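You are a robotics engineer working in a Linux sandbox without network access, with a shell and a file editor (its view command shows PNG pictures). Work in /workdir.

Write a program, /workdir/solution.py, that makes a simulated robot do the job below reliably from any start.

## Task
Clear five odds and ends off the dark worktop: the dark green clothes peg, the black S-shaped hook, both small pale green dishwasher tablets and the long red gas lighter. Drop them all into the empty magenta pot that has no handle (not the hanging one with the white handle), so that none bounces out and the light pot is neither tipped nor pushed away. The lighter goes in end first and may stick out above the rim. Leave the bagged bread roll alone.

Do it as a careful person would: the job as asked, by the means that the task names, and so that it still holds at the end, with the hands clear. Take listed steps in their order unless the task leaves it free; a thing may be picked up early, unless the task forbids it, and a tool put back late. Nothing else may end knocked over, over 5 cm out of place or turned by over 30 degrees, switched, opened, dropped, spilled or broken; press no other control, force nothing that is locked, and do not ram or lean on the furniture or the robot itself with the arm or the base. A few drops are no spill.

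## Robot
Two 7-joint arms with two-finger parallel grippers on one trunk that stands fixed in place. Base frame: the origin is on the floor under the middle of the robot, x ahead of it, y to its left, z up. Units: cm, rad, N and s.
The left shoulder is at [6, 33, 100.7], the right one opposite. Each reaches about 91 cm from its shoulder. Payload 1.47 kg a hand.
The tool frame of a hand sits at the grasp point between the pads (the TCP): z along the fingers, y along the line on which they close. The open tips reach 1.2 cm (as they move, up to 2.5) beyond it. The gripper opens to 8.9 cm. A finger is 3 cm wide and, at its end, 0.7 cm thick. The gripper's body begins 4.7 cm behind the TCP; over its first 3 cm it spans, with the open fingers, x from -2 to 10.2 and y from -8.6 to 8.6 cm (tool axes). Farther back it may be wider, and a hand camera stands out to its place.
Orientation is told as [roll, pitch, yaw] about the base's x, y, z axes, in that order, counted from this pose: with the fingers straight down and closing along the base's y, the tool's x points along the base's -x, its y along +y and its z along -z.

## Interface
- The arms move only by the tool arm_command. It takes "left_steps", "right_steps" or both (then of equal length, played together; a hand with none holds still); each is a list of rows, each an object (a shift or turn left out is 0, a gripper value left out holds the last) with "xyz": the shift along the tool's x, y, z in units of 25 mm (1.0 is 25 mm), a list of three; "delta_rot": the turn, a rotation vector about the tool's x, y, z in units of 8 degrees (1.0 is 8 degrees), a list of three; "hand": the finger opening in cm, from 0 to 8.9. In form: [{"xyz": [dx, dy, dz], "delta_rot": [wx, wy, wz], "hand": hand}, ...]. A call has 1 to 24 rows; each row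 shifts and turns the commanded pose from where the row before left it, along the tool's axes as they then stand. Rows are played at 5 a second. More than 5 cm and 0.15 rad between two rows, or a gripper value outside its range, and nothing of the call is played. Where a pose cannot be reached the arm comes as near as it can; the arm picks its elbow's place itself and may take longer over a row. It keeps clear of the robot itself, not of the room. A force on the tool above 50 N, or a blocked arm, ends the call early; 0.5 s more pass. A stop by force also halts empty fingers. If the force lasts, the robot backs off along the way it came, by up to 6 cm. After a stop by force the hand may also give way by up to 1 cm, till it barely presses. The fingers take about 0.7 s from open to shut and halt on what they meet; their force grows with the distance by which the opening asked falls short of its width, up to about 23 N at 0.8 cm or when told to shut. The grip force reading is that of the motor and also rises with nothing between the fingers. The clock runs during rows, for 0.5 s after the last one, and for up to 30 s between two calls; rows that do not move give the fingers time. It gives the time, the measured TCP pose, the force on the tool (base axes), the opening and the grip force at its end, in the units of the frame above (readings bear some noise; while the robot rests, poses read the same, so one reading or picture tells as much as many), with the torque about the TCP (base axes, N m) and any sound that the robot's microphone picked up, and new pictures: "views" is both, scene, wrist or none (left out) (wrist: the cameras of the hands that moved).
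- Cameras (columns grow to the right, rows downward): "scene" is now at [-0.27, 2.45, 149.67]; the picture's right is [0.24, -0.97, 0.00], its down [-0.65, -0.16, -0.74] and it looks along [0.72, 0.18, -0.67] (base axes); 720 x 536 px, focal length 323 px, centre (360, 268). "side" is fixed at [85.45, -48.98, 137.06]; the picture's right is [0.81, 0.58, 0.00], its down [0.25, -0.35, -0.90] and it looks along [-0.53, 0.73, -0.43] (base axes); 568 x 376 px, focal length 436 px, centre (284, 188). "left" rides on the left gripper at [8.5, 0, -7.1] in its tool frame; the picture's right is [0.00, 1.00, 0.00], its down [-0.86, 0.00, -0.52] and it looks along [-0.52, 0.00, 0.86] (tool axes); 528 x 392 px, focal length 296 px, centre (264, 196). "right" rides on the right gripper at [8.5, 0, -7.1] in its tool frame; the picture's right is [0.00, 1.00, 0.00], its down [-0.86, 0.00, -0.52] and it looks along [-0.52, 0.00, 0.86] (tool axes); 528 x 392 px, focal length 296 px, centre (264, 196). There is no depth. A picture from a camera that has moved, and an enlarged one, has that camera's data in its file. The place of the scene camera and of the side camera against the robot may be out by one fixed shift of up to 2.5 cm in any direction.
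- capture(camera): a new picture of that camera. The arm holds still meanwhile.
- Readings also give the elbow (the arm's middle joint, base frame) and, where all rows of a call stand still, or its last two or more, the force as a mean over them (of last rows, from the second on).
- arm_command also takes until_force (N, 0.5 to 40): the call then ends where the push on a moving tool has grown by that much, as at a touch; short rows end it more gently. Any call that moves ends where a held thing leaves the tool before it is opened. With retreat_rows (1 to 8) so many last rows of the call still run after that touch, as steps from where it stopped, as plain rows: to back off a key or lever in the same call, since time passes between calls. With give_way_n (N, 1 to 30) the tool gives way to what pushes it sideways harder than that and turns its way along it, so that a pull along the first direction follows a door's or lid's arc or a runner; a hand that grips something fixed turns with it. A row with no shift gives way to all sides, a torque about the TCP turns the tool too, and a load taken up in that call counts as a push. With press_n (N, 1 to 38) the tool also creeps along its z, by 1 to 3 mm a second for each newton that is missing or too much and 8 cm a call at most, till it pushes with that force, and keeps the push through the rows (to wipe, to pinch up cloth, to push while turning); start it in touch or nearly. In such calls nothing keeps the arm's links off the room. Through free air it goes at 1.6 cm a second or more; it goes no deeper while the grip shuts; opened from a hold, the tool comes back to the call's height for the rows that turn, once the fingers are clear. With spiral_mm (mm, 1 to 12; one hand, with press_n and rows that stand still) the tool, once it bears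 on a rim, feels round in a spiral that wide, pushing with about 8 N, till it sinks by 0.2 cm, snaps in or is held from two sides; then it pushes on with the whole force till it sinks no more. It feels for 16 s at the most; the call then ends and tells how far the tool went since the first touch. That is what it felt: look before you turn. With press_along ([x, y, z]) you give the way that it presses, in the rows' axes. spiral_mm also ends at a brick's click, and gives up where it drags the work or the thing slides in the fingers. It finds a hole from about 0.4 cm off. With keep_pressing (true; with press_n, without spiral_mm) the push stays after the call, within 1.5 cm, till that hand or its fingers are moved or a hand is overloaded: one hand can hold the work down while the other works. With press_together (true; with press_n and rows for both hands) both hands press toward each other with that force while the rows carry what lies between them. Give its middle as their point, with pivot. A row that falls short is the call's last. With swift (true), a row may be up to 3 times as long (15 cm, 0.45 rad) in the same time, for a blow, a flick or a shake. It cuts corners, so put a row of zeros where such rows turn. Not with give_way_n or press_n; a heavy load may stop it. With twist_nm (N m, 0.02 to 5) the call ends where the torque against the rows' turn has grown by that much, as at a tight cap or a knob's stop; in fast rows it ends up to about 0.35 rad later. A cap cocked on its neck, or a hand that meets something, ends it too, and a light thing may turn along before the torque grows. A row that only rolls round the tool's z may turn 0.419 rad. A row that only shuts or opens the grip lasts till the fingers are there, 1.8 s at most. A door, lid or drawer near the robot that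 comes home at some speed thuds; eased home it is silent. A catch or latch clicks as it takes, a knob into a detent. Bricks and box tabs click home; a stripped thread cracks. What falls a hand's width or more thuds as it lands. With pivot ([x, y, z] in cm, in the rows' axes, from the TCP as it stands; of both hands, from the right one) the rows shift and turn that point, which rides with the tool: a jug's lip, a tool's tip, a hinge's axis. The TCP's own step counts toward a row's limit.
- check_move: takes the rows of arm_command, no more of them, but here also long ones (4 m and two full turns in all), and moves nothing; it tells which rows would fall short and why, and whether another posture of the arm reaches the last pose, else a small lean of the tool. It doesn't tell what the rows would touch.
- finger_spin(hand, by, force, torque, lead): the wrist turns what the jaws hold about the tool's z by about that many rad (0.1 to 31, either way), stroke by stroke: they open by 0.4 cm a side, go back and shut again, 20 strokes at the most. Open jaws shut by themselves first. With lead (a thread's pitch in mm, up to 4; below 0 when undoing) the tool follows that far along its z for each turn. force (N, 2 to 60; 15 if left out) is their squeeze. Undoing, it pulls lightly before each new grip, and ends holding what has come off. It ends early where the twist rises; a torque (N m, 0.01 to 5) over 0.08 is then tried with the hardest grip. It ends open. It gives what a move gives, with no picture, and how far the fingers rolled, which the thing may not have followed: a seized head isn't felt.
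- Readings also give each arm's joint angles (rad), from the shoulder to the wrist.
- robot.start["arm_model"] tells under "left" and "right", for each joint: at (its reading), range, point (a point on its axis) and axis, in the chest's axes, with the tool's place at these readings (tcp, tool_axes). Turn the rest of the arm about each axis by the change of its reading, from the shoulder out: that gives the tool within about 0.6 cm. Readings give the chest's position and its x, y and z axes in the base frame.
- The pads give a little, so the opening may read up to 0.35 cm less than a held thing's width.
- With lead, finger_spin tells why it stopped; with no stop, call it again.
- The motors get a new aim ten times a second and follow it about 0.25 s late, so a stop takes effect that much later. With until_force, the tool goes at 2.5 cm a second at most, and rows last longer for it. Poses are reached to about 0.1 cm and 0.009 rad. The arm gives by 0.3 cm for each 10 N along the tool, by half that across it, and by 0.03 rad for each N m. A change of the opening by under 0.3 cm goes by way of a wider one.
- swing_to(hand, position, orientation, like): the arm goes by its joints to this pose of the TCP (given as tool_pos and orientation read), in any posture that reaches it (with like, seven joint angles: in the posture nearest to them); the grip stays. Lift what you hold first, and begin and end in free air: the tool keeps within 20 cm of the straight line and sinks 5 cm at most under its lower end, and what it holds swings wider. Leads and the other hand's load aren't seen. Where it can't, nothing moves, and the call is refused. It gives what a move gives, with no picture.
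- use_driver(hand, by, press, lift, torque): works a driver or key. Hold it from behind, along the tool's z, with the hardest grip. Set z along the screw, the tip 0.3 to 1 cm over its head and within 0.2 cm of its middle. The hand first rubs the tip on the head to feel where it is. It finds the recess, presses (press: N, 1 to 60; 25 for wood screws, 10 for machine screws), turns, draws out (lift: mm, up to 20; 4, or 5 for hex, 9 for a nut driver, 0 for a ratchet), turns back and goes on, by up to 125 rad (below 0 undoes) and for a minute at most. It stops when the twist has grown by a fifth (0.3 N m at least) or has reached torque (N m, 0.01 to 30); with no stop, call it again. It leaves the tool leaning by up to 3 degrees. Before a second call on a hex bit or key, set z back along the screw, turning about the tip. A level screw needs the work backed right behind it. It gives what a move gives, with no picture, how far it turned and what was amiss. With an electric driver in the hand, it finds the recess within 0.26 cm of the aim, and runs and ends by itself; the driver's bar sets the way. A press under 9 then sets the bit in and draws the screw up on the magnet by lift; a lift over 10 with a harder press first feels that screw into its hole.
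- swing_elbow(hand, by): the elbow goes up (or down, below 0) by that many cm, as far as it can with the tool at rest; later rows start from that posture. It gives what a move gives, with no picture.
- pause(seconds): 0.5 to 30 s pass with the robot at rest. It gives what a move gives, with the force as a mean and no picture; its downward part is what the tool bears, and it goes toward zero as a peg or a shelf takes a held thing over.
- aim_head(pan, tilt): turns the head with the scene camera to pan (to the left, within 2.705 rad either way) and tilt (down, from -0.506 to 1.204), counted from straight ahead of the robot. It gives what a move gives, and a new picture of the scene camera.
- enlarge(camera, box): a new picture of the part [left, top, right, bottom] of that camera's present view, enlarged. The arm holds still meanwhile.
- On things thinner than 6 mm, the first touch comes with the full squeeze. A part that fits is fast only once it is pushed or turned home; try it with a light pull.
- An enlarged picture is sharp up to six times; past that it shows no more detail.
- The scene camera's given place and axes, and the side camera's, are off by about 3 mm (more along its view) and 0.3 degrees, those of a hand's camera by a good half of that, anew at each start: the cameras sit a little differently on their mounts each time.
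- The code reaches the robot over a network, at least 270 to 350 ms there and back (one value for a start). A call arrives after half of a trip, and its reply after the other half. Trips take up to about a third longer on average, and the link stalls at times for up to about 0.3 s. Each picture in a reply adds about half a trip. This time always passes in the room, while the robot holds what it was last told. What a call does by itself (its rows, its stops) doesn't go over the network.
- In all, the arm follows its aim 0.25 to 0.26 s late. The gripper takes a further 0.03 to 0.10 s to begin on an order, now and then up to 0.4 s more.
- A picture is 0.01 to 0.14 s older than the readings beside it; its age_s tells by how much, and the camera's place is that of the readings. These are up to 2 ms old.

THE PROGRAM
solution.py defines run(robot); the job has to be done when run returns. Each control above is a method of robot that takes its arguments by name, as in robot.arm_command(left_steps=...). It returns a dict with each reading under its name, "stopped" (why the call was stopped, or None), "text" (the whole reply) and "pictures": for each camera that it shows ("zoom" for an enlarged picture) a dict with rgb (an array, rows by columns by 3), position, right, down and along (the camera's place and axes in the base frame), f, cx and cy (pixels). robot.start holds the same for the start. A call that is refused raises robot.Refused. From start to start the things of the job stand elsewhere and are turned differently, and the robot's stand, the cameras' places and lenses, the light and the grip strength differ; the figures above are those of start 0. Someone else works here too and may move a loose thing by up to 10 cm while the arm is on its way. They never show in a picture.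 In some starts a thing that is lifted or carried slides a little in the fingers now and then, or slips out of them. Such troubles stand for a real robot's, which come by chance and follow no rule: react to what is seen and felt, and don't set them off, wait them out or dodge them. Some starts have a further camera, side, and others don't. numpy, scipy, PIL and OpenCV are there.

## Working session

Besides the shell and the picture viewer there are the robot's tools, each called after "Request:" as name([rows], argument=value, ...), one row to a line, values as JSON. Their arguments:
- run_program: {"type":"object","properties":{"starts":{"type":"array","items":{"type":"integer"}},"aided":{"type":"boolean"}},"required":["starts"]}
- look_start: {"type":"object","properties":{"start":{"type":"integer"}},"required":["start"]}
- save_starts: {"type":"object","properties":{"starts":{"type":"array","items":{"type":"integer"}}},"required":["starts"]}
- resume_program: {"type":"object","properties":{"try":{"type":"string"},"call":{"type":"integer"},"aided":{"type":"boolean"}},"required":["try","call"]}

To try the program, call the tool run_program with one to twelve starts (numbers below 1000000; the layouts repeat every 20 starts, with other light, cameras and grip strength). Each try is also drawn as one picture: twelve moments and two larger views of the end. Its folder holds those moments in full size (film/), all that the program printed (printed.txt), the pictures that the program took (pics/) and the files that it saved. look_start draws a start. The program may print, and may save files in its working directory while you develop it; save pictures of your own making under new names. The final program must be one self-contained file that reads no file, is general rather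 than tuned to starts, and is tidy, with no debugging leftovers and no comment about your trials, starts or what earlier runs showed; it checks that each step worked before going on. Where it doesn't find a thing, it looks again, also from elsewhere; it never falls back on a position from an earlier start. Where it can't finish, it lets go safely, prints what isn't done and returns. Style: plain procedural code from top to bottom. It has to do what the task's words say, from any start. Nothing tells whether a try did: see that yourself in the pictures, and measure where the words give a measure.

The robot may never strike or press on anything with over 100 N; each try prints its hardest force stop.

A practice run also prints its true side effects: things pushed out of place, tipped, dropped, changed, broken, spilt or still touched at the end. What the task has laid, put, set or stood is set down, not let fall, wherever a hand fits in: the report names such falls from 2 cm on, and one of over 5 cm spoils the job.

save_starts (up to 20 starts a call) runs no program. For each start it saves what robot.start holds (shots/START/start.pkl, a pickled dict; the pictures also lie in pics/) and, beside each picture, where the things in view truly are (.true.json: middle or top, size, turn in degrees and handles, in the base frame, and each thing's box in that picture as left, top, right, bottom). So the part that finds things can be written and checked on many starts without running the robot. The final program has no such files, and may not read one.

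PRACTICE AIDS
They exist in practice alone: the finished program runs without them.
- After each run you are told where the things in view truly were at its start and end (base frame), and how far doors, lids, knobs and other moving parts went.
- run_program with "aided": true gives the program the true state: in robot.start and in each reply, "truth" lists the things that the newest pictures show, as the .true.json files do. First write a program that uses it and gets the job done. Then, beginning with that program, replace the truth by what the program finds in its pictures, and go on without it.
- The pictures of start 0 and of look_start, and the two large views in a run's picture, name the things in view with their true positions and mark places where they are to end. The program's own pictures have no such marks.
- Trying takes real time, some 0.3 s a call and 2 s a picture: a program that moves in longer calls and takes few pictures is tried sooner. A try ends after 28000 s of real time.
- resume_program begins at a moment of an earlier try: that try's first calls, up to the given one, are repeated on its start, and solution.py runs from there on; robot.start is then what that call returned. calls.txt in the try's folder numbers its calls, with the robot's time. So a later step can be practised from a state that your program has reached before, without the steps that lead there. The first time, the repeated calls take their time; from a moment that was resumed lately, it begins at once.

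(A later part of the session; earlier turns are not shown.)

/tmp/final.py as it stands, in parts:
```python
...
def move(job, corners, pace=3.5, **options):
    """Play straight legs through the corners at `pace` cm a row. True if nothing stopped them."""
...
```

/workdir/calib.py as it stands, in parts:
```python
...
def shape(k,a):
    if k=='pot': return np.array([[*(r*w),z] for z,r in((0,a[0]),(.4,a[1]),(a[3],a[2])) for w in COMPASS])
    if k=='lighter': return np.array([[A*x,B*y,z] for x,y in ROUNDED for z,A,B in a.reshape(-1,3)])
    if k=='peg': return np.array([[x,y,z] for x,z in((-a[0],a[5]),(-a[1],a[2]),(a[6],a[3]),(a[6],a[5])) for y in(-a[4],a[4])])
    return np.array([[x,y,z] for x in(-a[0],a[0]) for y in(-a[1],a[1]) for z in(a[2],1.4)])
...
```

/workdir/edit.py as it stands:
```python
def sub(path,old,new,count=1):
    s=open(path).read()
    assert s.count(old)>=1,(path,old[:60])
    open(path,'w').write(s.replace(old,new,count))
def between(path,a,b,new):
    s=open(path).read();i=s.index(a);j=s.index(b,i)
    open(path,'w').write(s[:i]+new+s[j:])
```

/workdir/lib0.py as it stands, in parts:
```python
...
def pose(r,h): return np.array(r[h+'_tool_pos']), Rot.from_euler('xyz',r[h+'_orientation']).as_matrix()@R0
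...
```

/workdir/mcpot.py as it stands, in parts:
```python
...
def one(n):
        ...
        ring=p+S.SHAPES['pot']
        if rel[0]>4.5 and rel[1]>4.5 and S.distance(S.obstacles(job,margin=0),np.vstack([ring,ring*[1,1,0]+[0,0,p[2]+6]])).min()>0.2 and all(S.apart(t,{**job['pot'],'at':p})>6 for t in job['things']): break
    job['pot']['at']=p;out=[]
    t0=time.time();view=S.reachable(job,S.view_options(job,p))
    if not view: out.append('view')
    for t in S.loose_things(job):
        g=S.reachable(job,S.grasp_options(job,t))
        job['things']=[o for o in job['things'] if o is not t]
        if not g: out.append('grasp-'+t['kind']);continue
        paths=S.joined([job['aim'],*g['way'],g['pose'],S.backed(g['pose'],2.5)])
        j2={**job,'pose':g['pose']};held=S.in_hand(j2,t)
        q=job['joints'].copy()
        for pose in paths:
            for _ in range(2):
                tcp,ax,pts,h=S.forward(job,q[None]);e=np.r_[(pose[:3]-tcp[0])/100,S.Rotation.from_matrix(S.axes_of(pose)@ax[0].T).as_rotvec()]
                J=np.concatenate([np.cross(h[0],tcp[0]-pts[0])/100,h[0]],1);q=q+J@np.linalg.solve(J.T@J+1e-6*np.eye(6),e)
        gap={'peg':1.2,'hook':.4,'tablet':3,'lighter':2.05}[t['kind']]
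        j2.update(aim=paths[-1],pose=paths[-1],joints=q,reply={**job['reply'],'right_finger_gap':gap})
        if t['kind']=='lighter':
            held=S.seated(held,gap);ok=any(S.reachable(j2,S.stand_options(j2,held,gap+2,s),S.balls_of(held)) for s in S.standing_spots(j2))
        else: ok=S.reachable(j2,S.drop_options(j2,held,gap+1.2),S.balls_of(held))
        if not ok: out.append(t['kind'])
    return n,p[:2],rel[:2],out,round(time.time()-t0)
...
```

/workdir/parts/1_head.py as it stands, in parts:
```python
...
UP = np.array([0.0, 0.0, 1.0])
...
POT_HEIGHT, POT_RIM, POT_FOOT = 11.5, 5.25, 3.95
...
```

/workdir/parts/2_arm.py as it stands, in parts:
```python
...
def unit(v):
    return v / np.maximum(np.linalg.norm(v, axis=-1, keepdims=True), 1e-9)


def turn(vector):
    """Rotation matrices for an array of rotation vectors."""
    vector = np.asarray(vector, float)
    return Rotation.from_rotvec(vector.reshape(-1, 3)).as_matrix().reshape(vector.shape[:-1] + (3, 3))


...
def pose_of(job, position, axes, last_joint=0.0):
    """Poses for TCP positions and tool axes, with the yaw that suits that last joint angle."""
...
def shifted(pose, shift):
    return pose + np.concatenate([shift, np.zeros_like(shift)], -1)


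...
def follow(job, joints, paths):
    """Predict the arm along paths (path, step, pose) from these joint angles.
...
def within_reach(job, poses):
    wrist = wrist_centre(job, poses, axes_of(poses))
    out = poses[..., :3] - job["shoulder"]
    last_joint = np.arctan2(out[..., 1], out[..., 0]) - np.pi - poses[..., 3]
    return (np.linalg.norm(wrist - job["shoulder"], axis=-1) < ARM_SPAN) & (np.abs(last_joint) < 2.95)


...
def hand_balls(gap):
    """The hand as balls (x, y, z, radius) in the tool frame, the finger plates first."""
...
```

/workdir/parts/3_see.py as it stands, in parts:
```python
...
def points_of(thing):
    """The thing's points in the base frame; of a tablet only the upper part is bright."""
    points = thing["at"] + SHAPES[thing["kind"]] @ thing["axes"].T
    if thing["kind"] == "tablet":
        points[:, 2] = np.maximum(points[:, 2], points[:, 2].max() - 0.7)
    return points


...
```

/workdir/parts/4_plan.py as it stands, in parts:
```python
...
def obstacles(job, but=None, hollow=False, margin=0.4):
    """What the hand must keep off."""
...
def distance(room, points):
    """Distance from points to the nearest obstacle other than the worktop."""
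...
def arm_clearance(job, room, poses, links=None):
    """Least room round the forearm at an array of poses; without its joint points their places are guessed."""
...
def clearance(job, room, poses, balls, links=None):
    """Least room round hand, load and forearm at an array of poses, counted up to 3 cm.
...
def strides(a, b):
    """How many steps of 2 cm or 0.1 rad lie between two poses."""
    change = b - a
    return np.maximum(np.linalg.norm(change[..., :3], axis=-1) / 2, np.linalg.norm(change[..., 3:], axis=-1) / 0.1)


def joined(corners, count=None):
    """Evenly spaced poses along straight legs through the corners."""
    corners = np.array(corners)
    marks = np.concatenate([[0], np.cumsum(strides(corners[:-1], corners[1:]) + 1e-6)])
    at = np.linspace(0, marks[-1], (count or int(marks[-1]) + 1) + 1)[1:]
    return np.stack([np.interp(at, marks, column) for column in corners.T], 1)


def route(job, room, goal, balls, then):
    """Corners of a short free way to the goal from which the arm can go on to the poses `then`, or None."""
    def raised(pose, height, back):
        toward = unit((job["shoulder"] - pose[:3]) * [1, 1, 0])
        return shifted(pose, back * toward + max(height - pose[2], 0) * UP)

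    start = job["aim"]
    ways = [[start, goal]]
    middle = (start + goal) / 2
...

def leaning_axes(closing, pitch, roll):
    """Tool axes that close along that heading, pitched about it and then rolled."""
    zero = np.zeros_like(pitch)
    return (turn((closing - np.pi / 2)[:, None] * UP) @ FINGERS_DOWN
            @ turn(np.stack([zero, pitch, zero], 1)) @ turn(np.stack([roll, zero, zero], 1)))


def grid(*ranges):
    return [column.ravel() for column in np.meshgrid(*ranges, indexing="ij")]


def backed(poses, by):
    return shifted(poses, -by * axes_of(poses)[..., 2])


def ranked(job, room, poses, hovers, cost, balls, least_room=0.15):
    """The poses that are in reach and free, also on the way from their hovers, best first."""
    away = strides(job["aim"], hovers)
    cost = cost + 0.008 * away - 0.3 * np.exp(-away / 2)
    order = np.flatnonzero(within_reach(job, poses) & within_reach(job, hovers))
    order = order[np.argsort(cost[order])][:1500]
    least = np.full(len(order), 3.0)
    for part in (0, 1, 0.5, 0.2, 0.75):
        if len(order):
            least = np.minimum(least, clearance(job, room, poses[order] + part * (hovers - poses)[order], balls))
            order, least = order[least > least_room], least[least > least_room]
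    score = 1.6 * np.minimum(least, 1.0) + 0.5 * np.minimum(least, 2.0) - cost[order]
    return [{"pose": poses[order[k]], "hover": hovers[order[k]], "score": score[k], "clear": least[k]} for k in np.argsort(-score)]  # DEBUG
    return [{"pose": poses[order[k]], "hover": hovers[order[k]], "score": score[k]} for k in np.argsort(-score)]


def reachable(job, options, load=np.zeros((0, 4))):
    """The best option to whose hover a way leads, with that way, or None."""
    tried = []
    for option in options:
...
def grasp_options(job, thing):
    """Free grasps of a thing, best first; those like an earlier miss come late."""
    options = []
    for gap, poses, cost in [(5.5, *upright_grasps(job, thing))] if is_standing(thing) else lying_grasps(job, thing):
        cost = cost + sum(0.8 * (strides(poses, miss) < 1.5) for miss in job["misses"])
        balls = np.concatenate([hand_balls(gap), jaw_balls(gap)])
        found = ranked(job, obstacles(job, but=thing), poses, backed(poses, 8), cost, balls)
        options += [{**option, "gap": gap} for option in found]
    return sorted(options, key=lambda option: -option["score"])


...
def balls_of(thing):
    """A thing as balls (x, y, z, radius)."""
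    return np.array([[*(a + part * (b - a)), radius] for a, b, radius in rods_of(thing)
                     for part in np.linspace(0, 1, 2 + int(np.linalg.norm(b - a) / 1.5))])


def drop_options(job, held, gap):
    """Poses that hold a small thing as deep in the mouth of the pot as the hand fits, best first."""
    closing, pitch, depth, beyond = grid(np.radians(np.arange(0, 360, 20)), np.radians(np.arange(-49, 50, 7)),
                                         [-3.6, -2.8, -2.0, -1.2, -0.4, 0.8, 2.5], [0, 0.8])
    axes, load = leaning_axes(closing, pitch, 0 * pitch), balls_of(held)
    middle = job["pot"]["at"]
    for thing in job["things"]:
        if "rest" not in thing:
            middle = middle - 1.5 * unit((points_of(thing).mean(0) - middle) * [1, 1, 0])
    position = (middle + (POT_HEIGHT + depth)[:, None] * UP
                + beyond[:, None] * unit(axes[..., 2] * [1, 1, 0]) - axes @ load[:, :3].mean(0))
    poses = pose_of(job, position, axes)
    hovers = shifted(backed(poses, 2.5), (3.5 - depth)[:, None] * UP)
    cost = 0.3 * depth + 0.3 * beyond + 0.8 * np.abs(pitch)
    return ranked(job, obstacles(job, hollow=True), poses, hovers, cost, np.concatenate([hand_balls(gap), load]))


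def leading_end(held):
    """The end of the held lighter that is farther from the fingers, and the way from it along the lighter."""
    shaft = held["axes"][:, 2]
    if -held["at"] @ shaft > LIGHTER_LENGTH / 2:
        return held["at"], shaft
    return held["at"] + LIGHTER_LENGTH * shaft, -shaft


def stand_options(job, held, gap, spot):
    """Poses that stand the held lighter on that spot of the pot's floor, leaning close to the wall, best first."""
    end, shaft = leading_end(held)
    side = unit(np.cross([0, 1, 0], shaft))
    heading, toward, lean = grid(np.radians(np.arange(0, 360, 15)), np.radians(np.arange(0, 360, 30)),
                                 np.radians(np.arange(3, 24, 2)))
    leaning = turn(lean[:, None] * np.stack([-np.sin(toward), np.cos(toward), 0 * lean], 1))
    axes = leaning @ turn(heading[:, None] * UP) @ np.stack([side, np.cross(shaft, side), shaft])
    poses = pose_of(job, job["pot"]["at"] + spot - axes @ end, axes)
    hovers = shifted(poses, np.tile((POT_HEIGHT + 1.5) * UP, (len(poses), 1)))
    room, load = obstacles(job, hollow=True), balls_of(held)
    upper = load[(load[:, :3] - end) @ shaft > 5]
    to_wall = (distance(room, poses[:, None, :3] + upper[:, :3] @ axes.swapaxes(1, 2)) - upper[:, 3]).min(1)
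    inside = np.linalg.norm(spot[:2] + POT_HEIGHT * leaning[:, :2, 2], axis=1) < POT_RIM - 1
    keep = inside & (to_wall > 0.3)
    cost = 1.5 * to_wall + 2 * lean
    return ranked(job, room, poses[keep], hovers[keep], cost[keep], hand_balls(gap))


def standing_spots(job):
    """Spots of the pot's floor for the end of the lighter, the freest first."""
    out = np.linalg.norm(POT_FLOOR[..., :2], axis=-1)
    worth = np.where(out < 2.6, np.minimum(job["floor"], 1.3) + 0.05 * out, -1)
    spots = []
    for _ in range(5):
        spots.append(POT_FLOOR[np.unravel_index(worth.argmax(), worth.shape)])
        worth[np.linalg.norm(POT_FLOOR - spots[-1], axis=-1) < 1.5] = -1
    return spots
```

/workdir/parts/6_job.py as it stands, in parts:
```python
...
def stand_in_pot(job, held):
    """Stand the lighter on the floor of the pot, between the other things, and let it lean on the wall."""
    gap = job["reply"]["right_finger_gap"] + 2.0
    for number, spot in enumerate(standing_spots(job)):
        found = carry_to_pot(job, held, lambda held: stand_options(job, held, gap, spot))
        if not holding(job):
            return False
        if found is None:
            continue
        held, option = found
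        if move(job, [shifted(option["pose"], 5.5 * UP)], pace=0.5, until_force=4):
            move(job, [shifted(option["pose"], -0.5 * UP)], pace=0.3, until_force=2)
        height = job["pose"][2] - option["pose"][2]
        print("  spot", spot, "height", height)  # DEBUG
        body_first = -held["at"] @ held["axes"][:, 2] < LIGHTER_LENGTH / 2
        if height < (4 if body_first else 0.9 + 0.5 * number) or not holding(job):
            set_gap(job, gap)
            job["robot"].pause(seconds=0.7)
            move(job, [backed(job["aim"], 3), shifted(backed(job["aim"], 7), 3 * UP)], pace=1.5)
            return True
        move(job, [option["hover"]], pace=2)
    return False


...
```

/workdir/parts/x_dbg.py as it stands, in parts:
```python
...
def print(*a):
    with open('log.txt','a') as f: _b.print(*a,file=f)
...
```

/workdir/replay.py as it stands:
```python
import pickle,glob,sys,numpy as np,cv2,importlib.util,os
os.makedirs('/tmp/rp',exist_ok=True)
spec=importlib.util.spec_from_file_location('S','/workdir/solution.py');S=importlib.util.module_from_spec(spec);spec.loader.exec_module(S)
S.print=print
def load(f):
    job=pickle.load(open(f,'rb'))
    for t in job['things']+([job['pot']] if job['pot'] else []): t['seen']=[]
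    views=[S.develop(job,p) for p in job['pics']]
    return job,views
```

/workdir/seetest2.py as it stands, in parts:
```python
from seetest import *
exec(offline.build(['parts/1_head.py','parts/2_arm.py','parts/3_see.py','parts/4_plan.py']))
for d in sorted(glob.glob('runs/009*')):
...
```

```bash
cd /workdir && sed -e "s/^        if not ok: out.append(t\['kind'\])/        if not ok:\n            out.append(t['kind']);pickle.dump((j2,held,g,t,job),open('\/tmp\/fail%d.pkl'%n,'wb'))/" -e "s/if not g: out.append('grasp-'+t\['kind'\]);continue/if not g: out.append('grasp-'+t['kind']);pickle.dump((job,t),open('\/tmp\/fail%d.pkl'%n,'wb'));continue/" -i mcpot.py && python3 mcpot.py "[2,22,37,46]" && cat > /tmp/l.py <<'E'
import sys,time;sys.path.insert(0,'/workdir')
from replay import *
np.set_printoptions(precision=2,suppress=True,linewidth=200)
for n in (2,22):
    j,held,g,t,job=pickle.load(open(f'/tmp/fail{n}.pkl','rb'))
    print('lighter',t['at'],'grasp',g['pose'],g['clear'],'aim',j['aim'],'q',j['joints'])
    B=np.concatenate([S.hand_balls(2.05),S.balls_of(held)])
    print(' start clear',S.clearance(j,S.obstacles(j),j['aim'][None],B),S.clearance(j,S.obstacles(j),g['pose'][None],B))
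    o=S.stand_options(j,held,4.05,S.standing_spots(j)[0]);print(' opts',len(o),o[0]['hover'],o[0]['clear'])
for n in (37,46):
    job,t=pickle.load(open(f'/tmp/fail{n}.pkl','rb'));job['things'].append(t)
    print('peg',t['at']-job['corner'],'pot',job['pot']['at']-job['corner'],np.degrees(np.arctan2(t['axes'][1,0],t['axes'][0,0])),len(S.grasp_options(job,t)))
E
python3 /tmp/l.py
```

```text
2 [73.  -1.6] [23.6  8.8] ['lighter'] 63
22 [72.3 -5.2] [22.9  5.1] ['lighter'] 60
37 [60.9  3.4] [11.8 18.5] ['grasp-peg'] 10
46 [65.8  8.1] [11.5 23.2] ['grasp-peg'] 8
0 4 35.25
lighter [80.48 -1.85 86.45] grasp [ 80.2   -2.34 102.45  -2.09   0.68  -0.39] 2.1417471313476564 aim [ 79.31  -3.87 104.22  -2.09   0.68  -0.39] q [ 0.1   0.8   0.3   0.99  0.43  0.84 -1.  ]
 start clear [0.29] [0.83]
 opts 348 [ 74.63  -4.03 115.6   -2.64   0.44  -0.69] 2.057196035385132
lighter [80.48 -1.85 86.45] grasp [ 80.2   -2.34 102.45  -2.09   0.68  -0.39] 2.8828226470947267 aim [ 79.31  -3.87 104.22  -2.09   0.68  -0.39] q [ 0.1   0.8   0.3   0.99  0.43  0.84 -1.  ]
 start clear [0.58] [1.95]
 opts 240 [ 69.68  -5.79 115.61  -2.64   0.43  -0.66] 2.5541857624053956
peg [19.43 28.45  0.01] pot [11.79 18.51 -0.09] 174.62206986877743 0
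peg [16.43 29.88  0.03] pot [11.52 23.16 -0.07] -176.51427879910574 0
```

```bash
cd /workdir && cat > /tmp/e.py <<'E'
from edit import *
p='parts/4_plan.py'
between(p,'def route(','def leaning_axes','''def ways_to(job, goal):
    """Batches of ways to the goal as lists of corners: the shortest first, those that swerve aside last."""
    def raised(pose, height, back, aside=0):
        toward = unit((job["shoulder"] - pose[:3]) * [1, 1, 0])
        return shifted(pose, back * toward + aside * np.cross(UP, toward) + max(height - pose[2], 0) * UP)

    start, middle = job["aim"], (job["aim"] + goal) / 2
    heights = job["corner"][2] + np.array([10, 17, 23, 29, 35])
    ways = [[start, goal]]
    for height, back in itertools.product(heights, (0, 7, 15)):
        first, last = raised(start, height, back), raised(goal, height, back)
        ways += [[start, raised(middle, height, back), goal], [start, first, goal], [start, last, goal],
                 [start, first, last, goal]]
        if back:
            ways.append([start, first, raised(middle, height, 2 * back), last, goal])
    ways.sort(key=length_of)
    swerving = [[start, raised(start, low, back, aside), raised(start, high, 2 * back, aside), goal]
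                for low, high, back, aside in itertools.product(heights[1:3], heights[2:], (2, 6), (-8, 8))]
    return ways[:1], ways[1:8], ways[8:28], ways[28:], swerving


def route(job, room, goal, balls, then):
    """Corners of a short free way to the goal from which the arm can go on to the poses `then`, or None."""
    enough = min(clearance(job, room, np.array([job["aim"], goal]), balls).min(), 2.5) - 0.1
    best, most = None, min(0.3, enough - 0.01)
    for ways in ways_to(job, goal):
        lengths = np.array([length_of(way) for way in ways])
        paths = np.array([joined(way, int(lengths.max()) + 2) for way in ways])
        steps = paths.shape[1]
        paths = np.concatenate([paths, np.tile(joined([goal, *then]), (len(ways), 1, 1))], 1)
        links, good = follow(job, job["joints"], paths)
        good &= arm_clearance(job, room, paths[:, steps:], links[:, steps:]).min(1) > 0
        if good.any():
            room_left = clearance(job, room, paths[good, :steps], balls, links[good, :steps]).min(1)
            k = np.argmax(np.minimum(room_left, enough) - 0.002 * lengths[good])
            if room_left[k] > most:
                best, most = ways[np.flatnonzero(good)[k]][1:], room_left[k]
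        if most >= enough:
            break
    return best


''')
sub(p,'''def joined(''','''def length_of(corners):
    return strides(np.array(corners[:-1]), np.array(corners[1:])).sum()


def joined(''')
sub(p,'''    return [{"pose": poses[order[k]], "hover": hovers[order[k]], "score": score[k]} for k in np.argsort(-score)]
''','''    return [{"pose": poses[order[k]], "hover": hovers[order[k]], "score": score[k]} for k in np.argsort(-score)]


def best_first(options):
    return sorted(options, key=lambda option: -option["score"])
''')
sub(p,'''        options += [{**option, "gap": gap} for option in found]
    return sorted(options, key=lambda option: -option["score"])''','''        options += [{**option, "gap": gap} for option in found]
    return best_first(options)''')
between(p,'def drop_options(','def leading_end','''def drop_options(job, held, gap):
    """Poses that hold a small thing as deep in the mouth of the pot as the hand fits, best first.

    The hand comes from above or, where something hangs over the pot, at a slant.
    """
    closing, pitch, depth, beyond = grid(np.radians(np.arange(0, 360, 20)), np.radians(np.arange(-63, 64, 7)),
                                         [-3.6, -2.8, -2.0, -1.2, -0.4, 0.8, 2.5], [-1.2, 0, 0.8])
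    axes, load = leaning_axes(closing, pitch, 0 * pitch), balls_of(held)
    middle = job["pot"]["at"]
    for thing in job["things"]:
        if "rest" not in thing:
            middle = middle - 1.5 * unit((points_of(thing).mean(0) - middle) * [1, 1, 0])
    position = (middle + (POT_HEIGHT + depth)[:, None] * UP
                + beyond[:, None] * unit(axes[..., 2] * [1, 1, 0]) - axes @ load[:, :3].mean(0))
    poses = pose_of(job, position, axes)
    cost = 0.3 * depth + 0.3 * np.abs(beyond) + 0.8 * np.abs(pitch)
    room, balls = obstacles(job, hollow=True), np.concatenate([hand_balls(gap), load])
    options = []
    for keep, back, rise, extra in (((np.abs(pitch) < 0.9) & (beyond >= 0), 2.5, 3.5, 0), (np.abs(pitch) > 0.55, 7, 0, 0.8)):
        hovers = shifted(backed(poses, back), np.maximum(rise - depth, 0)[:, None] * UP)
        options += ranked(job, room, poses[keep], hovers[keep], cost[keep] + extra, balls)
    return best_first(options)


''')
between(p,'def stand_options(','def standing_spots','''def stand_options(job, held, gap, spot):
    """Poses that stand the held lighter on that spot of the pot's floor, leaning close to the wall, best first.

    It goes in from straight above or, where something hangs over the pot, along its own length.
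    """
    end, shaft = leading_end(held)
    side = unit(np.cross([0, 1, 0], shaft))
    heading, toward, lean, slant = grid(np.radians(np.arange(0, 360, 15)), np.radians(np.arange(0, 360, 30)),
                                        np.radians(np.arange(3, 26, 2)), [0, 0.8])
    leaning = turn(lean[:, None] * np.stack([-np.sin(toward), np.cos(toward), 0 * lean], 1))
    axes = leaning @ turn(heading[:, None] * UP) @ np.stack([side, np.cross(shaft, side), shaft])
    poses = pose_of(job, job["pot"]["at"] + spot - axes @ end, axes)
    hovers = shifted(poses, (POT_HEIGHT + 1.5) * (UP + slant[:, None] * leaning[..., 2] * [1, 1, 0]))
    room, load = obstacles(job, hollow=True), balls_of(held)
    upper = load[(load[:, :3] - end) @ shaft > 5]
    to_wall, above = ((distance(room, at[:, None, :3] + upper[:, :3] @ axes.swapaxes(1, 2)) - upper[:, 3]).min(1)
                      for at in (poses, hovers))
    inside = np.linalg.norm(spot[:2] + POT_HEIGHT * leaning[:, :2, 2], axis=1) < POT_RIM - 1
    keep = inside & (to_wall > 0.3) & (above > 0.3)
    cost = 1.5 * to_wall + 2 * lean + slant
    return ranked(job, room, poses[keep], hovers[keep], cost[keep], hand_balls(gap))


''')
p='parts/6_job.py'
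sub(p,'''        if move(job, [shifted(option["pose"], 5.5 * UP)], pace=0.5, until_force=4):
            move(job, [shifted(option["pose"], -0.5 * UP)], pace=0.3, until_force=2)
''','''        way_out = option["hover"] - option["pose"]
        if move(job, [option["pose"] + 0.42 * way_out], pace=0.5, until_force=4):
            move(job, [option["pose"] - 0.04 * way_out], pace=0.3, until_force=2)
''')
E
PYTHONPATH=. python3 /tmp/e.py; ./build.sh; time python3 mcpot.py "[0,2,7,16,22,27,36,55]"
```

```text
1433 solution.py
7 [65.3 15.2] [15.9 30.5] ['peg', 'hook'] 13
16 [64.9 14. ] [20.8 29.5] ['hook'] 14
27 [63.9 14.6] [14.5 29.8] ['peg', 'hook'] 12
36 [62.3 13.9] [18.2 29.4] ['hook'] 14
4 8 13.5
real	0m56.533s
user	1m47.229s
sys	0m1.408s
```

```bash
cd /workdir && cat > /tmp/l.py <<'E'
import sys,time;sys.path.insert(0,'/workdir')
from replay import *
np.set_printoptions(precision=2,suppress=True,linewidth=200)
for n in (7,16,27,36):
    j,held,g,t,job=pickle.load(open(f'/tmp/fail{n}.pkl','rb'))
    o=S.drop_options(j,held,1.6);print(n,held['kind'],'grasp',g['pose'],'opts',len(o),[ (x['pose'],round(x['clear'],2)) for x in o[:1]])
    tried=[]
    for x in o:
        if all(S.strides(x['hover'],h)>1.5 for h in tried):
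            tried.append(x['hover'])
            B=np.concatenate([S.hand_balls(.4),S.balls_of(held)])
            w=S.route(j,S.obstacles(j),x['hover'],B,[x['pose'],x['hover']])
            if w is not None: print('  ok at',len(tried),x['pose'],x['clear']);break
    print('  tried',len(tried),np.array(tried)[:14,3])
E
python3 /tmp/l.py
```

```text
7 hook grasp [54.05 -2.32 89.24 -1.62  0.   -0.  ] opts 0 []Traceback (most recent call last):
  File "/tmp/l.py", line 14, in <module>
    print('  tried',len(tried),np.array(tried)[:14,3])
                               ~~~~~~~~~~~~~~~^^^^^^^
IndexError: too many indices for array: array is 1-dimensional, but 2 were indexed
```

```bash
cd /workdir && cat > /tmp/l.py <<'E'
import sys,time;sys.path.insert(0,'/workdir')
from replay import *
np.set_printoptions(precision=2,suppress=True,linewidth=200)
rng=np.random.default_rng(0)
for n in (7,16,27,36):
    j,held,g,t,job=pickle.load(open(f'/tmp/fail{n}.pkl','rb'))
    N=40000;load=S.balls_of(held)
    closing,pitch,roll=rng.uniform(0,6.28,N),rng.uniform(-1.1,1.1,N),rng.uniform(-.8,.8,N)
    off=np.c_[rng.uniform(-2,2,N),rng.uniform(-2.2,.5,N),rng.uniform(-2,2.5,N)]
    axes=S.leaning_axes(closing,pitch,roll)
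    poses=S.pose_of(j,j['pot']['at']+11.5*S.UP+off-axes@load[:,:3].mean(0),axes)
    ok=S.within_reach(j,poses)&(np.hypot(off[:,0],off[:,1])<2.2)
    B=np.concatenate([S.hand_balls(1.6),load]);room=S.obstacles(j,hollow=True)
    I=np.flatnonzero(ok);c=np.concatenate([S.clearance(j,room,poses[i],B) for i in np.array_split(I,20)])
    I,c=I[c>.1],c[c>.1]
    for b in(2,4,7): c=np.minimum(c,S.clearance(j,room,S.backed(poses[I],b),B))
    print(n,held['kind'],'load',load[[0,-1],:3].ravel(),len(I),(c>.15).sum())
    for k in np.argsort(-c)[:4]: print('   ',round(c[k],2),np.degrees([closing[I[k]],pitch[I[k]],roll[I[k]]]).round(),off[I[k]],axes[I[k]][:,2])
E
python3 /tmp/l.py
```

```text
7 hook load [ 0.73 -0.19  1.71  4.94 -0.19  1.82] 115 42
    0.79 [264.   4.  39.] [ 1.21 -1.62  2.19] [ 0.12  0.62 -0.77]
    0.59 [269.  -3.  43.] [ 0.74 -1.2   2.05] [-0.02  0.69 -0.72]
    0.59 [ 81. -32. -43.] [ 0.89 -1.55  0.81] [ 0.49  0.61 -0.62]
    0.56 [268.  -7.  36.] [ 0.14 -2.13  1.53] [-0.07  0.59 -0.81]
16 hook load [ 0.73 -0.2   1.7   4.95 -0.2   1.7 ] 304 127
    1.45 [ 77. -16. -41.] [ 0.28 -1.45  1.72] [ 0.35  0.6  -0.72]
    1.21 [ 83. -19. -43.] [-0.15 -1.83  1.72] [ 0.32  0.64 -0.7 ]
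    1.16 [ 74. -24. -42.] [ 0.79 -1.92  1.54] [ 0.48  0.55 -0.68]
    1.14 [ 72. -25. -43.] [ 0.91 -1.06  1.51] [ 0.5   0.55 -0.67]
27 hook load [ 0.73 -0.19  1.71  4.94 -0.19  1.82] 455 202
    1.69 [267. -15.  35.] [-0.9  -1.92  2.44] [-0.19  0.58 -0.79]
    1.32 [266. -15.  39.] [ 0.25 -1.71  2.47] [-0.15  0.65 -0.75]
    1.29 [ 76. -10. -39.] [-1.01 -1.9   2.48] [ 0.29  0.57 -0.77]
    1.28 [ 68. -17. -36.] [-0.44 -2.08  1.8 ] [ 0.44  0.46 -0.77]
36 hook load [ 0.73 -0.2   1.7   4.95 -0.2   1.7 ] 455 182
    1.46 [ 68. -19. -36.] [-0.12 -1.96  2.33] [ 0.47  0.44 -0.77]
    1.28 [ 85. -20. -39.] [-0.14 -1.87  2.01] [ 0.33  0.6  -0.73]
    1.26 [ 54. -19. -43.] [-0.46 -1.75  2.27] [ 0.59  0.41 -0.69]
    1.23 [ 80.  -6. -45.] [ 0.12 -1.64  2.14] [ 0.2   0.69 -0.7 ]
```

```bash
cd /workdir && wc -l parts/*.py && cat parts/1_head.py parts/2_*.py
```

```text
  100 parts/1_head.py
  139 parts/2_arm.py
  362 parts/3_see.py
  345 parts/4_plan.py
   65 parts/5_move.py
  394 parts/6_job.py
   70 parts/x_aided.py
   28 parts/x_dbg.py
   25 parts/x_survey.py
 1528 total
"""Clear a peg, an S-hook, two dishwasher tablets and a gas lighter into the magenta pot.

The right arm does the work; the left one is drawn back. Lengths are in cm and angles in rad.
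A pose is [x, y, z, yaw, lean about x, lean about y]; its yaw is not wrapped, so that it also
tells on which side of its stop the last joint is.
"""
import itertools
from functools import partial

import cv2
import numpy as np
from scipy.ndimage import distance_transform_edt, map_coordinates
from scipy.optimize import least_squares
from scipy.spatial.transform import Rotation

UP = np.array([0.0, 0.0, 1.0])
FINGERS_DOWN = np.diag([-1.0, 1.0, -1.0])
OPEN = 8.9
PLATE_BALLS = 24                # how many of the hand's balls make up the finger plates
ARM_SPAN = 63.3                 # shoulder to wrist centre, a little short of stretched
POT_HEIGHT, POT_RIM, POT_FOOT = 11.5, 5.25, 3.95
LIGHTER_LENGTH, LIGHTER_HOLD = 19.9, 16.0
POT_FLOOR = np.stack(np.meshgrid(*[np.arange(-4.5, 4.55, 0.15)] * 2, [0.3], indexing="ij"), -1)[:, :, 0]

# The forearm as balls: share of the way from the wrist to the elbow, bow to the side, radius.
FOREARM = np.array([[0, 0, 5.8], [0, 4.5, 5], [0.15, 7, 4], [0.3, 7, 4], [0.45, 3.5, 5.5],
                    [0.6, 0, 6.5], [0.8, 0, 8], [1, 0, 9]])

# The kitchen round the work as boxes (low corner, high corner), measured from the point where the
# front edge of the worktop meets the line of the sink's left edge. That point is found by sight.
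FITTINGS = np.array([
    [[12.3, 31.8, 12.5], [15.1, 40.0, 20.0]],       # handle of the paddle board
    [[11.3, 38.6, 6.0], [17.7, 66.0, 26.5]],        # boards in their holder
    [[14.2, 38.0, 0.0], [59.7, 66.0, 45.0]],        # dish rack
    [[15.2, 31.0, 15.5], [25.7, 40.0, 29.0]],       # hanging mug
    [[32.7, 30.5, 12.0], [45.7, 40.0, 28.0]],       # hanging jug
    [[28.7, 34.0, 24.0], [43.7, 40.0, 42.0]],       # gloves
    [[46.7, 28.0, 0.0], [59.7, 40.0, 40.0]],        # cutlery holders
    [[44.2, 13.5, 0.0], [59.7, 28.0, 9.0]],         # bowl with sponges
    [[44.7, -4.0, 0.0], [59.7, 13.0, 34.0]],        # jar of utensils
    [[42.7, -8.0, 0.0], [53.7, -1.0, 14.0]],        # tap
    [[30.7, -18.0, 7.0], [46.7, -4.0, 15.0]],       # spout
    [[43.7, -6.0, 36.0], [59.7, 10.0, 54.0]],       # hanging pot
    [[21.7, -90.0, 52.0], [59.7, 66.0, 120.0]],     # wall cupboards
    [[55.7, -90.0, 0.0], [73.2, 66.0, 120.0]],      # back wall
    [[-76.8, 65.0, -90.0], [73.2, 82.0, 120.0]],    # side wall
    [[-0.3, 46.5, 0.0], [12.7, 60.0, 5.5]],         # bread roll
])
BOTTLE = np.array([31.9, 22.2, 0.0])

HOOK_WIRE = np.array([
    [0.3, 1.8, 0.8], [1.1, 1.6, 0.5], [1.9, 1.2, 0.3], [2.5, 0.6, 0.2], [2.7, -0.3, 0.2], [2.4, -1.1, 0.3],
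    [1.8, -1.7, 0.5], [0.9, -1.8, 0.8], [0.1, -1.4, 0.9], [-0.6, -0.8, 0.8], [-1.3, -0.5, 0.4], [-2.2, -0.4, 0.2],
    [-3.0, -0.3, 0.5], [-3.3, -0.2, 1.4], [-3.1, -0.2, 2.2], [-2.3, -0.2, 2.7], [-1.4, -0.2, 2.7]])
COMPASS = np.array([[np.cos(a), np.sin(a)] for a in np.radians(np.arange(0, 360, 15))])
ROUNDED = np.sign(COMPASS) * np.abs(COMPASS) ** 0.7

# Points that span the coloured part of each thing, in its own frame.
SHAPES = {
    "pot": np.array([[*(r * way), z] for z, r in ((0, 3.5), (0.4, POT_FOOT), (11.6, POT_RIM)) for way in COMPASS]),
    "lighter": np.array([[a * x, b * y, z] for x, y in ROUNDED for z, a, b in (
        (6.8, 1.4, 1.0), (7.1, 1.75, 1.08), (8.7, 2.12, 1.08), (17.5, 1.15, 1.04), (18.1, 0.6, 0.55))]),
    "tablet": np.array([[x, y, z] for x in (-1.25, 1.25) for y in (-1.75, 1.75) for z in (0.05, 1.4)]),
    "peg": np.array([[x, y, z] for x, z in ((-2.8, 0.2), (-2.8, 2.65), (2.95, 1.3), (2.95, 0.2))
                     for y in (-0.48, 0.48)]),
    "hook": np.concatenate([HOOK_WIRE, (HOOK_WIRE[1:] + HOOK_WIRE[:-1]) / 2]),
}
# The ways each thing can rest: the turn of its frame, as a rotation vector, and its origin's height.
RESTS = {
    "pot": [((0, 0, 0), 0)],
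    "lighter": [((0, 0, 0), 0), ((1.57, 0, 0), 1.15)],
    "tablet": [((0, 0, 0), 0), ((0, 1.57, 0), 1.3), ((1.57, 0, 0), 1.8)],
    "peg": [((0, 0, 0), 0), ((1.57, 0, 0), 0.6)],
    "hook": [((0, 0, 0), 0), ((2.2, -0.1, 0), 2.05), ((1.5, -0.55, 0), 1.6),
             ((0.2, 2.6, 0), 1.75), ((-1.6, -0.77, 0), 1.75)],
}
# Each thing as rods (end, end, radius) in its own frame.
RODS = {
    "peg": [((-2.5, 0, 0.7), (2.5, 0, 0.7), 0.7), ((-2.5, 0, 2.0), (2.5, 0, 0.9), 0.7)],
    "hook": [((-2.2, 0, 1.0), (2.0, 0, 0.6), 1.4)],
    "tablet": [((x, -1.2, 0.7), (x, 1.2, 0.7), 0.8) for x in (-0.6, 0.6)],
    "lighter": [((0, 0, 0.5), (0, 0, 7), 0.6), ((0, 0, 8), (0, 0, 18.6), 1.3),
                ((-1.0, 0, 8), (-0.2, 0, 17), 1.15), ((1.0, 0, 8), (0.2, 0, 17), 1.15)],
}
# Where a lying thing may be pinched, in its own frame: place, closing line, width, leeway along the pads, cost.
PINCHES = {
    "peg": [((0, 0, 0.7), (0, 1, 0), 1.2, 1.2, 0.0),
            ((1.2, 0, 0.8), (0.11, 0, 1), 1.9, 0.4, 0.0),
            ((0.1, 0, 0.7), (1, 0, 0), 6.0, 0.4, 1.2)],
    "hook": [((-2.9, -0.2, 1.4), (0, 1, 0), 0.5, 0.3, 0.0),
             ((1.6, 0, 0.5), (0, 0, 1), 0.9, 0.4, 0.0),
             ((0.9, 0, 0.1), (0, 1, 0), 3.9, 0.2, 0.9),
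             ((-0.3, -0.2, 0.2), (1, 0, 0), 6.3, 0.3, 1.5)],
    "tablet": [((0, 0, 0.7), (1, 0, 0), 2.6, 0.9, 0.0),
               ((0, 0, 0.7), (0, 1, 0), 3.6, 0.6, 0.1),
               ((0, 0, 0.7), (0, 0, 1), 1.4, 0.6, 0.0)],
    "lighter": [((0, 0, 15.5), (1, 0, 0), 3.0, 0.6, 0.0),
                ((0, 0, 9.0), (1, 0, 0), 4.2, 0.2, 0.1)],
}
WANTED = ["peg", "hook", "tablet", "tablet", "lighter"]

# ---------------------------------------------------------------- poses and the arm

def unit(v):
    return v / np.maximum(np.linalg.norm(v, axis=-1, keepdims=True), 1e-9)


def turn(vector):
    """Rotation matrices for an array of rotation vectors."""
    vector = np.asarray(vector, float)
    return Rotation.from_rotvec(vector.reshape(-1, 3)).as_matrix().reshape(vector.shape[:-1] + (3, 3))


def axes_of(pose):
    """The tool's axes (as columns) at an array of poses."""
    lean = np.concatenate([pose[..., 4:6], np.zeros(pose.shape[:-1] + (1,))], -1)
    return turn(lean) @ turn(pose[..., 3:4] * UP) @ FINGERS_DOWN


def pose_of(job, position, axes, last_joint=0.0):
    """Poses for TCP positions and tool axes, with the yaw that suits that last joint angle."""
    pivot = np.cross(-UP, axes[..., 2])
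    lean = unit(pivot) * np.arccos(np.clip(-axes[..., 2, 2], -1, 1))[..., None]
    level = turn(-lean) @ axes @ FINGERS_DOWN
    yaw = np.arctan2(level[..., 1, 0], level[..., 0, 0])
    out = position - job["shoulder"]
    wanted = np.arctan2(out[..., 1], out[..., 0]) - np.pi - last_joint
    yaw = yaw + 2 * np.pi * np.round((wanted - yaw) / (2 * np.pi))
    return np.concatenate([position, yaw[..., None], lean[..., :2]], -1)


def tool_of(reply, hand):
    """A hand's TCP and tool axes as the readings give them."""
    axes = Rotation.from_euler("xyz", reply[hand + "_orientation"]).as_matrix() @ FINGERS_DOWN
    return np.array(reply[hand + "_tool_pos"]), axes


def shifted(pose, shift):
    return pose + np.concatenate([shift, np.zeros_like(shift)], -1)


def forward(job, joints, hand="right"):
    """TCP, tool axes, joint points and joint axes for rows of joint angles."""
    model = job["model"][hand]
    spin = np.tile(np.eye(3), (len(joints), 1, 1))
    shift = np.tile(job["chest"], (len(joints), 1))
    points, axes = [], []
    for i in range(7):
        point, axis = np.array(model["point"][i]), unit(np.array(model["axis"][i]))
        points.append(spin @ point + shift)
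        axes.append(spin @ axis)
        spin = spin @ turn(axis * (joints[:, i, None] - model["at"][i]))
        shift = points[-1] - spin @ point
    return (spin @ np.array(model["tcp"]) + shift, spin @ np.array(model["tool_axes"]).T,
            np.stack(points, 1), np.stack(axes, 1))


def follow(job, joints, paths):
    """Predict the arm along paths (path, step, pose) from these joint angles.

    Gives the joint points at every step, and for each path whether the arm follows it smoothly
    and within its ranges.
    """
    low, high = np.array(job["model"]["right"]["range"]).T
    low, high = low + 0.08, high - 0.08
    low[3] = 0.62
    low, high = np.minimum(low, joints), np.maximum(high, joints)
    now = np.tile(joints, (len(paths), 1))
    aims = axes_of(paths)
    good = np.ones(len(paths), bool)
    links = []
    for k in range(paths.shape[1]):
        before = now
        for _ in range(2):
            tcp, axes, points, hinges = forward(job, now)
            twist = Rotation.from_matrix(aims[:, k] @ axes.transpose(0, 2, 1)).as_rotvec()
            error = np.concatenate([(paths[:, k, :3] - tcp) / 100, twist], 1)
            jac = np.concatenate([np.cross(hinges, tcp[:, None] - points) / 100, hinges], 2)
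            gram = jac.transpose(0, 2, 1) @ jac + 1e-6 * np.eye(6)
            now = now + np.clip((jac @ np.linalg.solve(gram, error[..., None]))[..., 0], -0.5, 0.5)
        good &= np.abs(error[:, :3]).max(1) < 0.005
        good &= np.abs(now - before).max(1) < 0.4
        good &= ((now > low - 0.01) & (now < high + 0.01)).all(1)
        links.append(points)
    return np.stack(links, 1), good


def wrist_centre(job, poses, axes):
    """Where the wrist centre is when the forearm comes straight from the shoulder."""
    along = axes[..., 2]
    heel = poses[..., :3] - 24.7 * along
    back = job["shoulder"] + 4 * UP - heel
    return heel + 7.6 * unit(back - along * (back * along).sum(-1, keepdims=True))


def within_reach(job, poses):
    wrist = wrist_centre(job, poses, axes_of(poses))
    out = poses[..., :3] - job["shoulder"]
    last_joint = np.arctan2(out[..., 1], out[..., 0]) - np.pi - poses[..., 3]
    return (np.linalg.norm(wrist - job["shoulder"], axis=-1) < ARM_SPAN) & (np.abs(last_joint) < 2.95)


def tip_reach(gap):
    """How far the finger tips stand beyond the TCP at this opening."""
    return np.sqrt(5.5 ** 2 - (gap / 2 - 0.9) ** 2) - 2.99


def lowest_tip(axes, gap):
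    """Height of the lowest corner of the finger tips, from the TCP."""
    corners = np.array([(x, side * (gap / 2 + 0.4), tip_reach(gap)) for x in (-1.5, 1.5) for side in (-1, 1)])
    return (axes[..., 2, :] @ corners.T).min(-1)


def hand_balls(gap):
    """The hand as balls (x, y, z, radius) in the tool frame, the finger plates first."""
    tip, half = tip_reach(gap), gap / 2
    swing = np.arcsin((half - 0.9) / 5.5) + 0.46
    knuckle = np.array([3.3 + 5.0 * np.sin(swing), -9.1 + 5.0 * np.cos(swing)])
    heel = np.array([half + 2.6, tip - 6.1])
    side = [(x, half + 0.35, tip - z, 0.36) for x in (-1.15, -0.4, 0.4, 1.15) for z in (0.35, 1.2, 2.1)]
    side += [(x, half + 0.7, tip - z, 0.62) for x in (-0.9, 0.0, 0.9) for z in (2.35, 3.4)]
    side += [(x, half + 1.1, tip - 4.6, 0.75) for x in (-0.9, 0.0, 0.9)]
    side += [(x, half + 1.8, tip - 5.4, 0.75) for x in (-0.7, 0.7)]
    side += [(0, *at, 0.85) for at in (heel, knuckle, (heel + knuckle) / 2, (knuckle + [3.5, -9.1]) / 2)]
    side += [(x, y, -5.9, 1.25) for x in (-1.2, 1.2) for y in (1.2, 3.6)]
    side += [(x, 3.4, z, 1.7) for x, z in ((-1.2, -8), (1.2, -8), (-1.7, -10.5), (1.7, -10.5), (-2, -13), (2, -13))]
    side += [(0, 1.2, -9, 3.1), (0, 1.0, -12.5, 3.8), (0, 4.3, -16, 1.3)]
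    side += [(x, 0.5, z, 1.1) for x, z in ((8.0, -7.2), (9.2, -6.7), (8.7, -8.8), (9.8, -8.1))]
    side += [(-4.4, 0.9, z, 1.5) for z in (-9.2, -11.0)]
    middle = [(6.8, 0, -10, 0.9), (5, 0, -11.2, 0.9), (0, 0, -16, 4.2), (0, 0, -20, 4.6), (0, 0, -24.5, 5.2)]
    mirrored = [(x, -y, z, r) for x, y, z, r in side]
    return np.array([ball for pair in zip(side, mirrored) for ball in pair] + middle)


def jaw_balls(gap):
    """The space that the fingers close over, as balls in the tool frame."""
    across = np.linspace(-gap / 2, gap / 2, int(gap) + 3)[1:-1]
    return np.array([(x, y, tip_reach(gap) - z, 0.45) for x in (-1, 0, 1) for y in across for z in (0.6, 2.2)])
```

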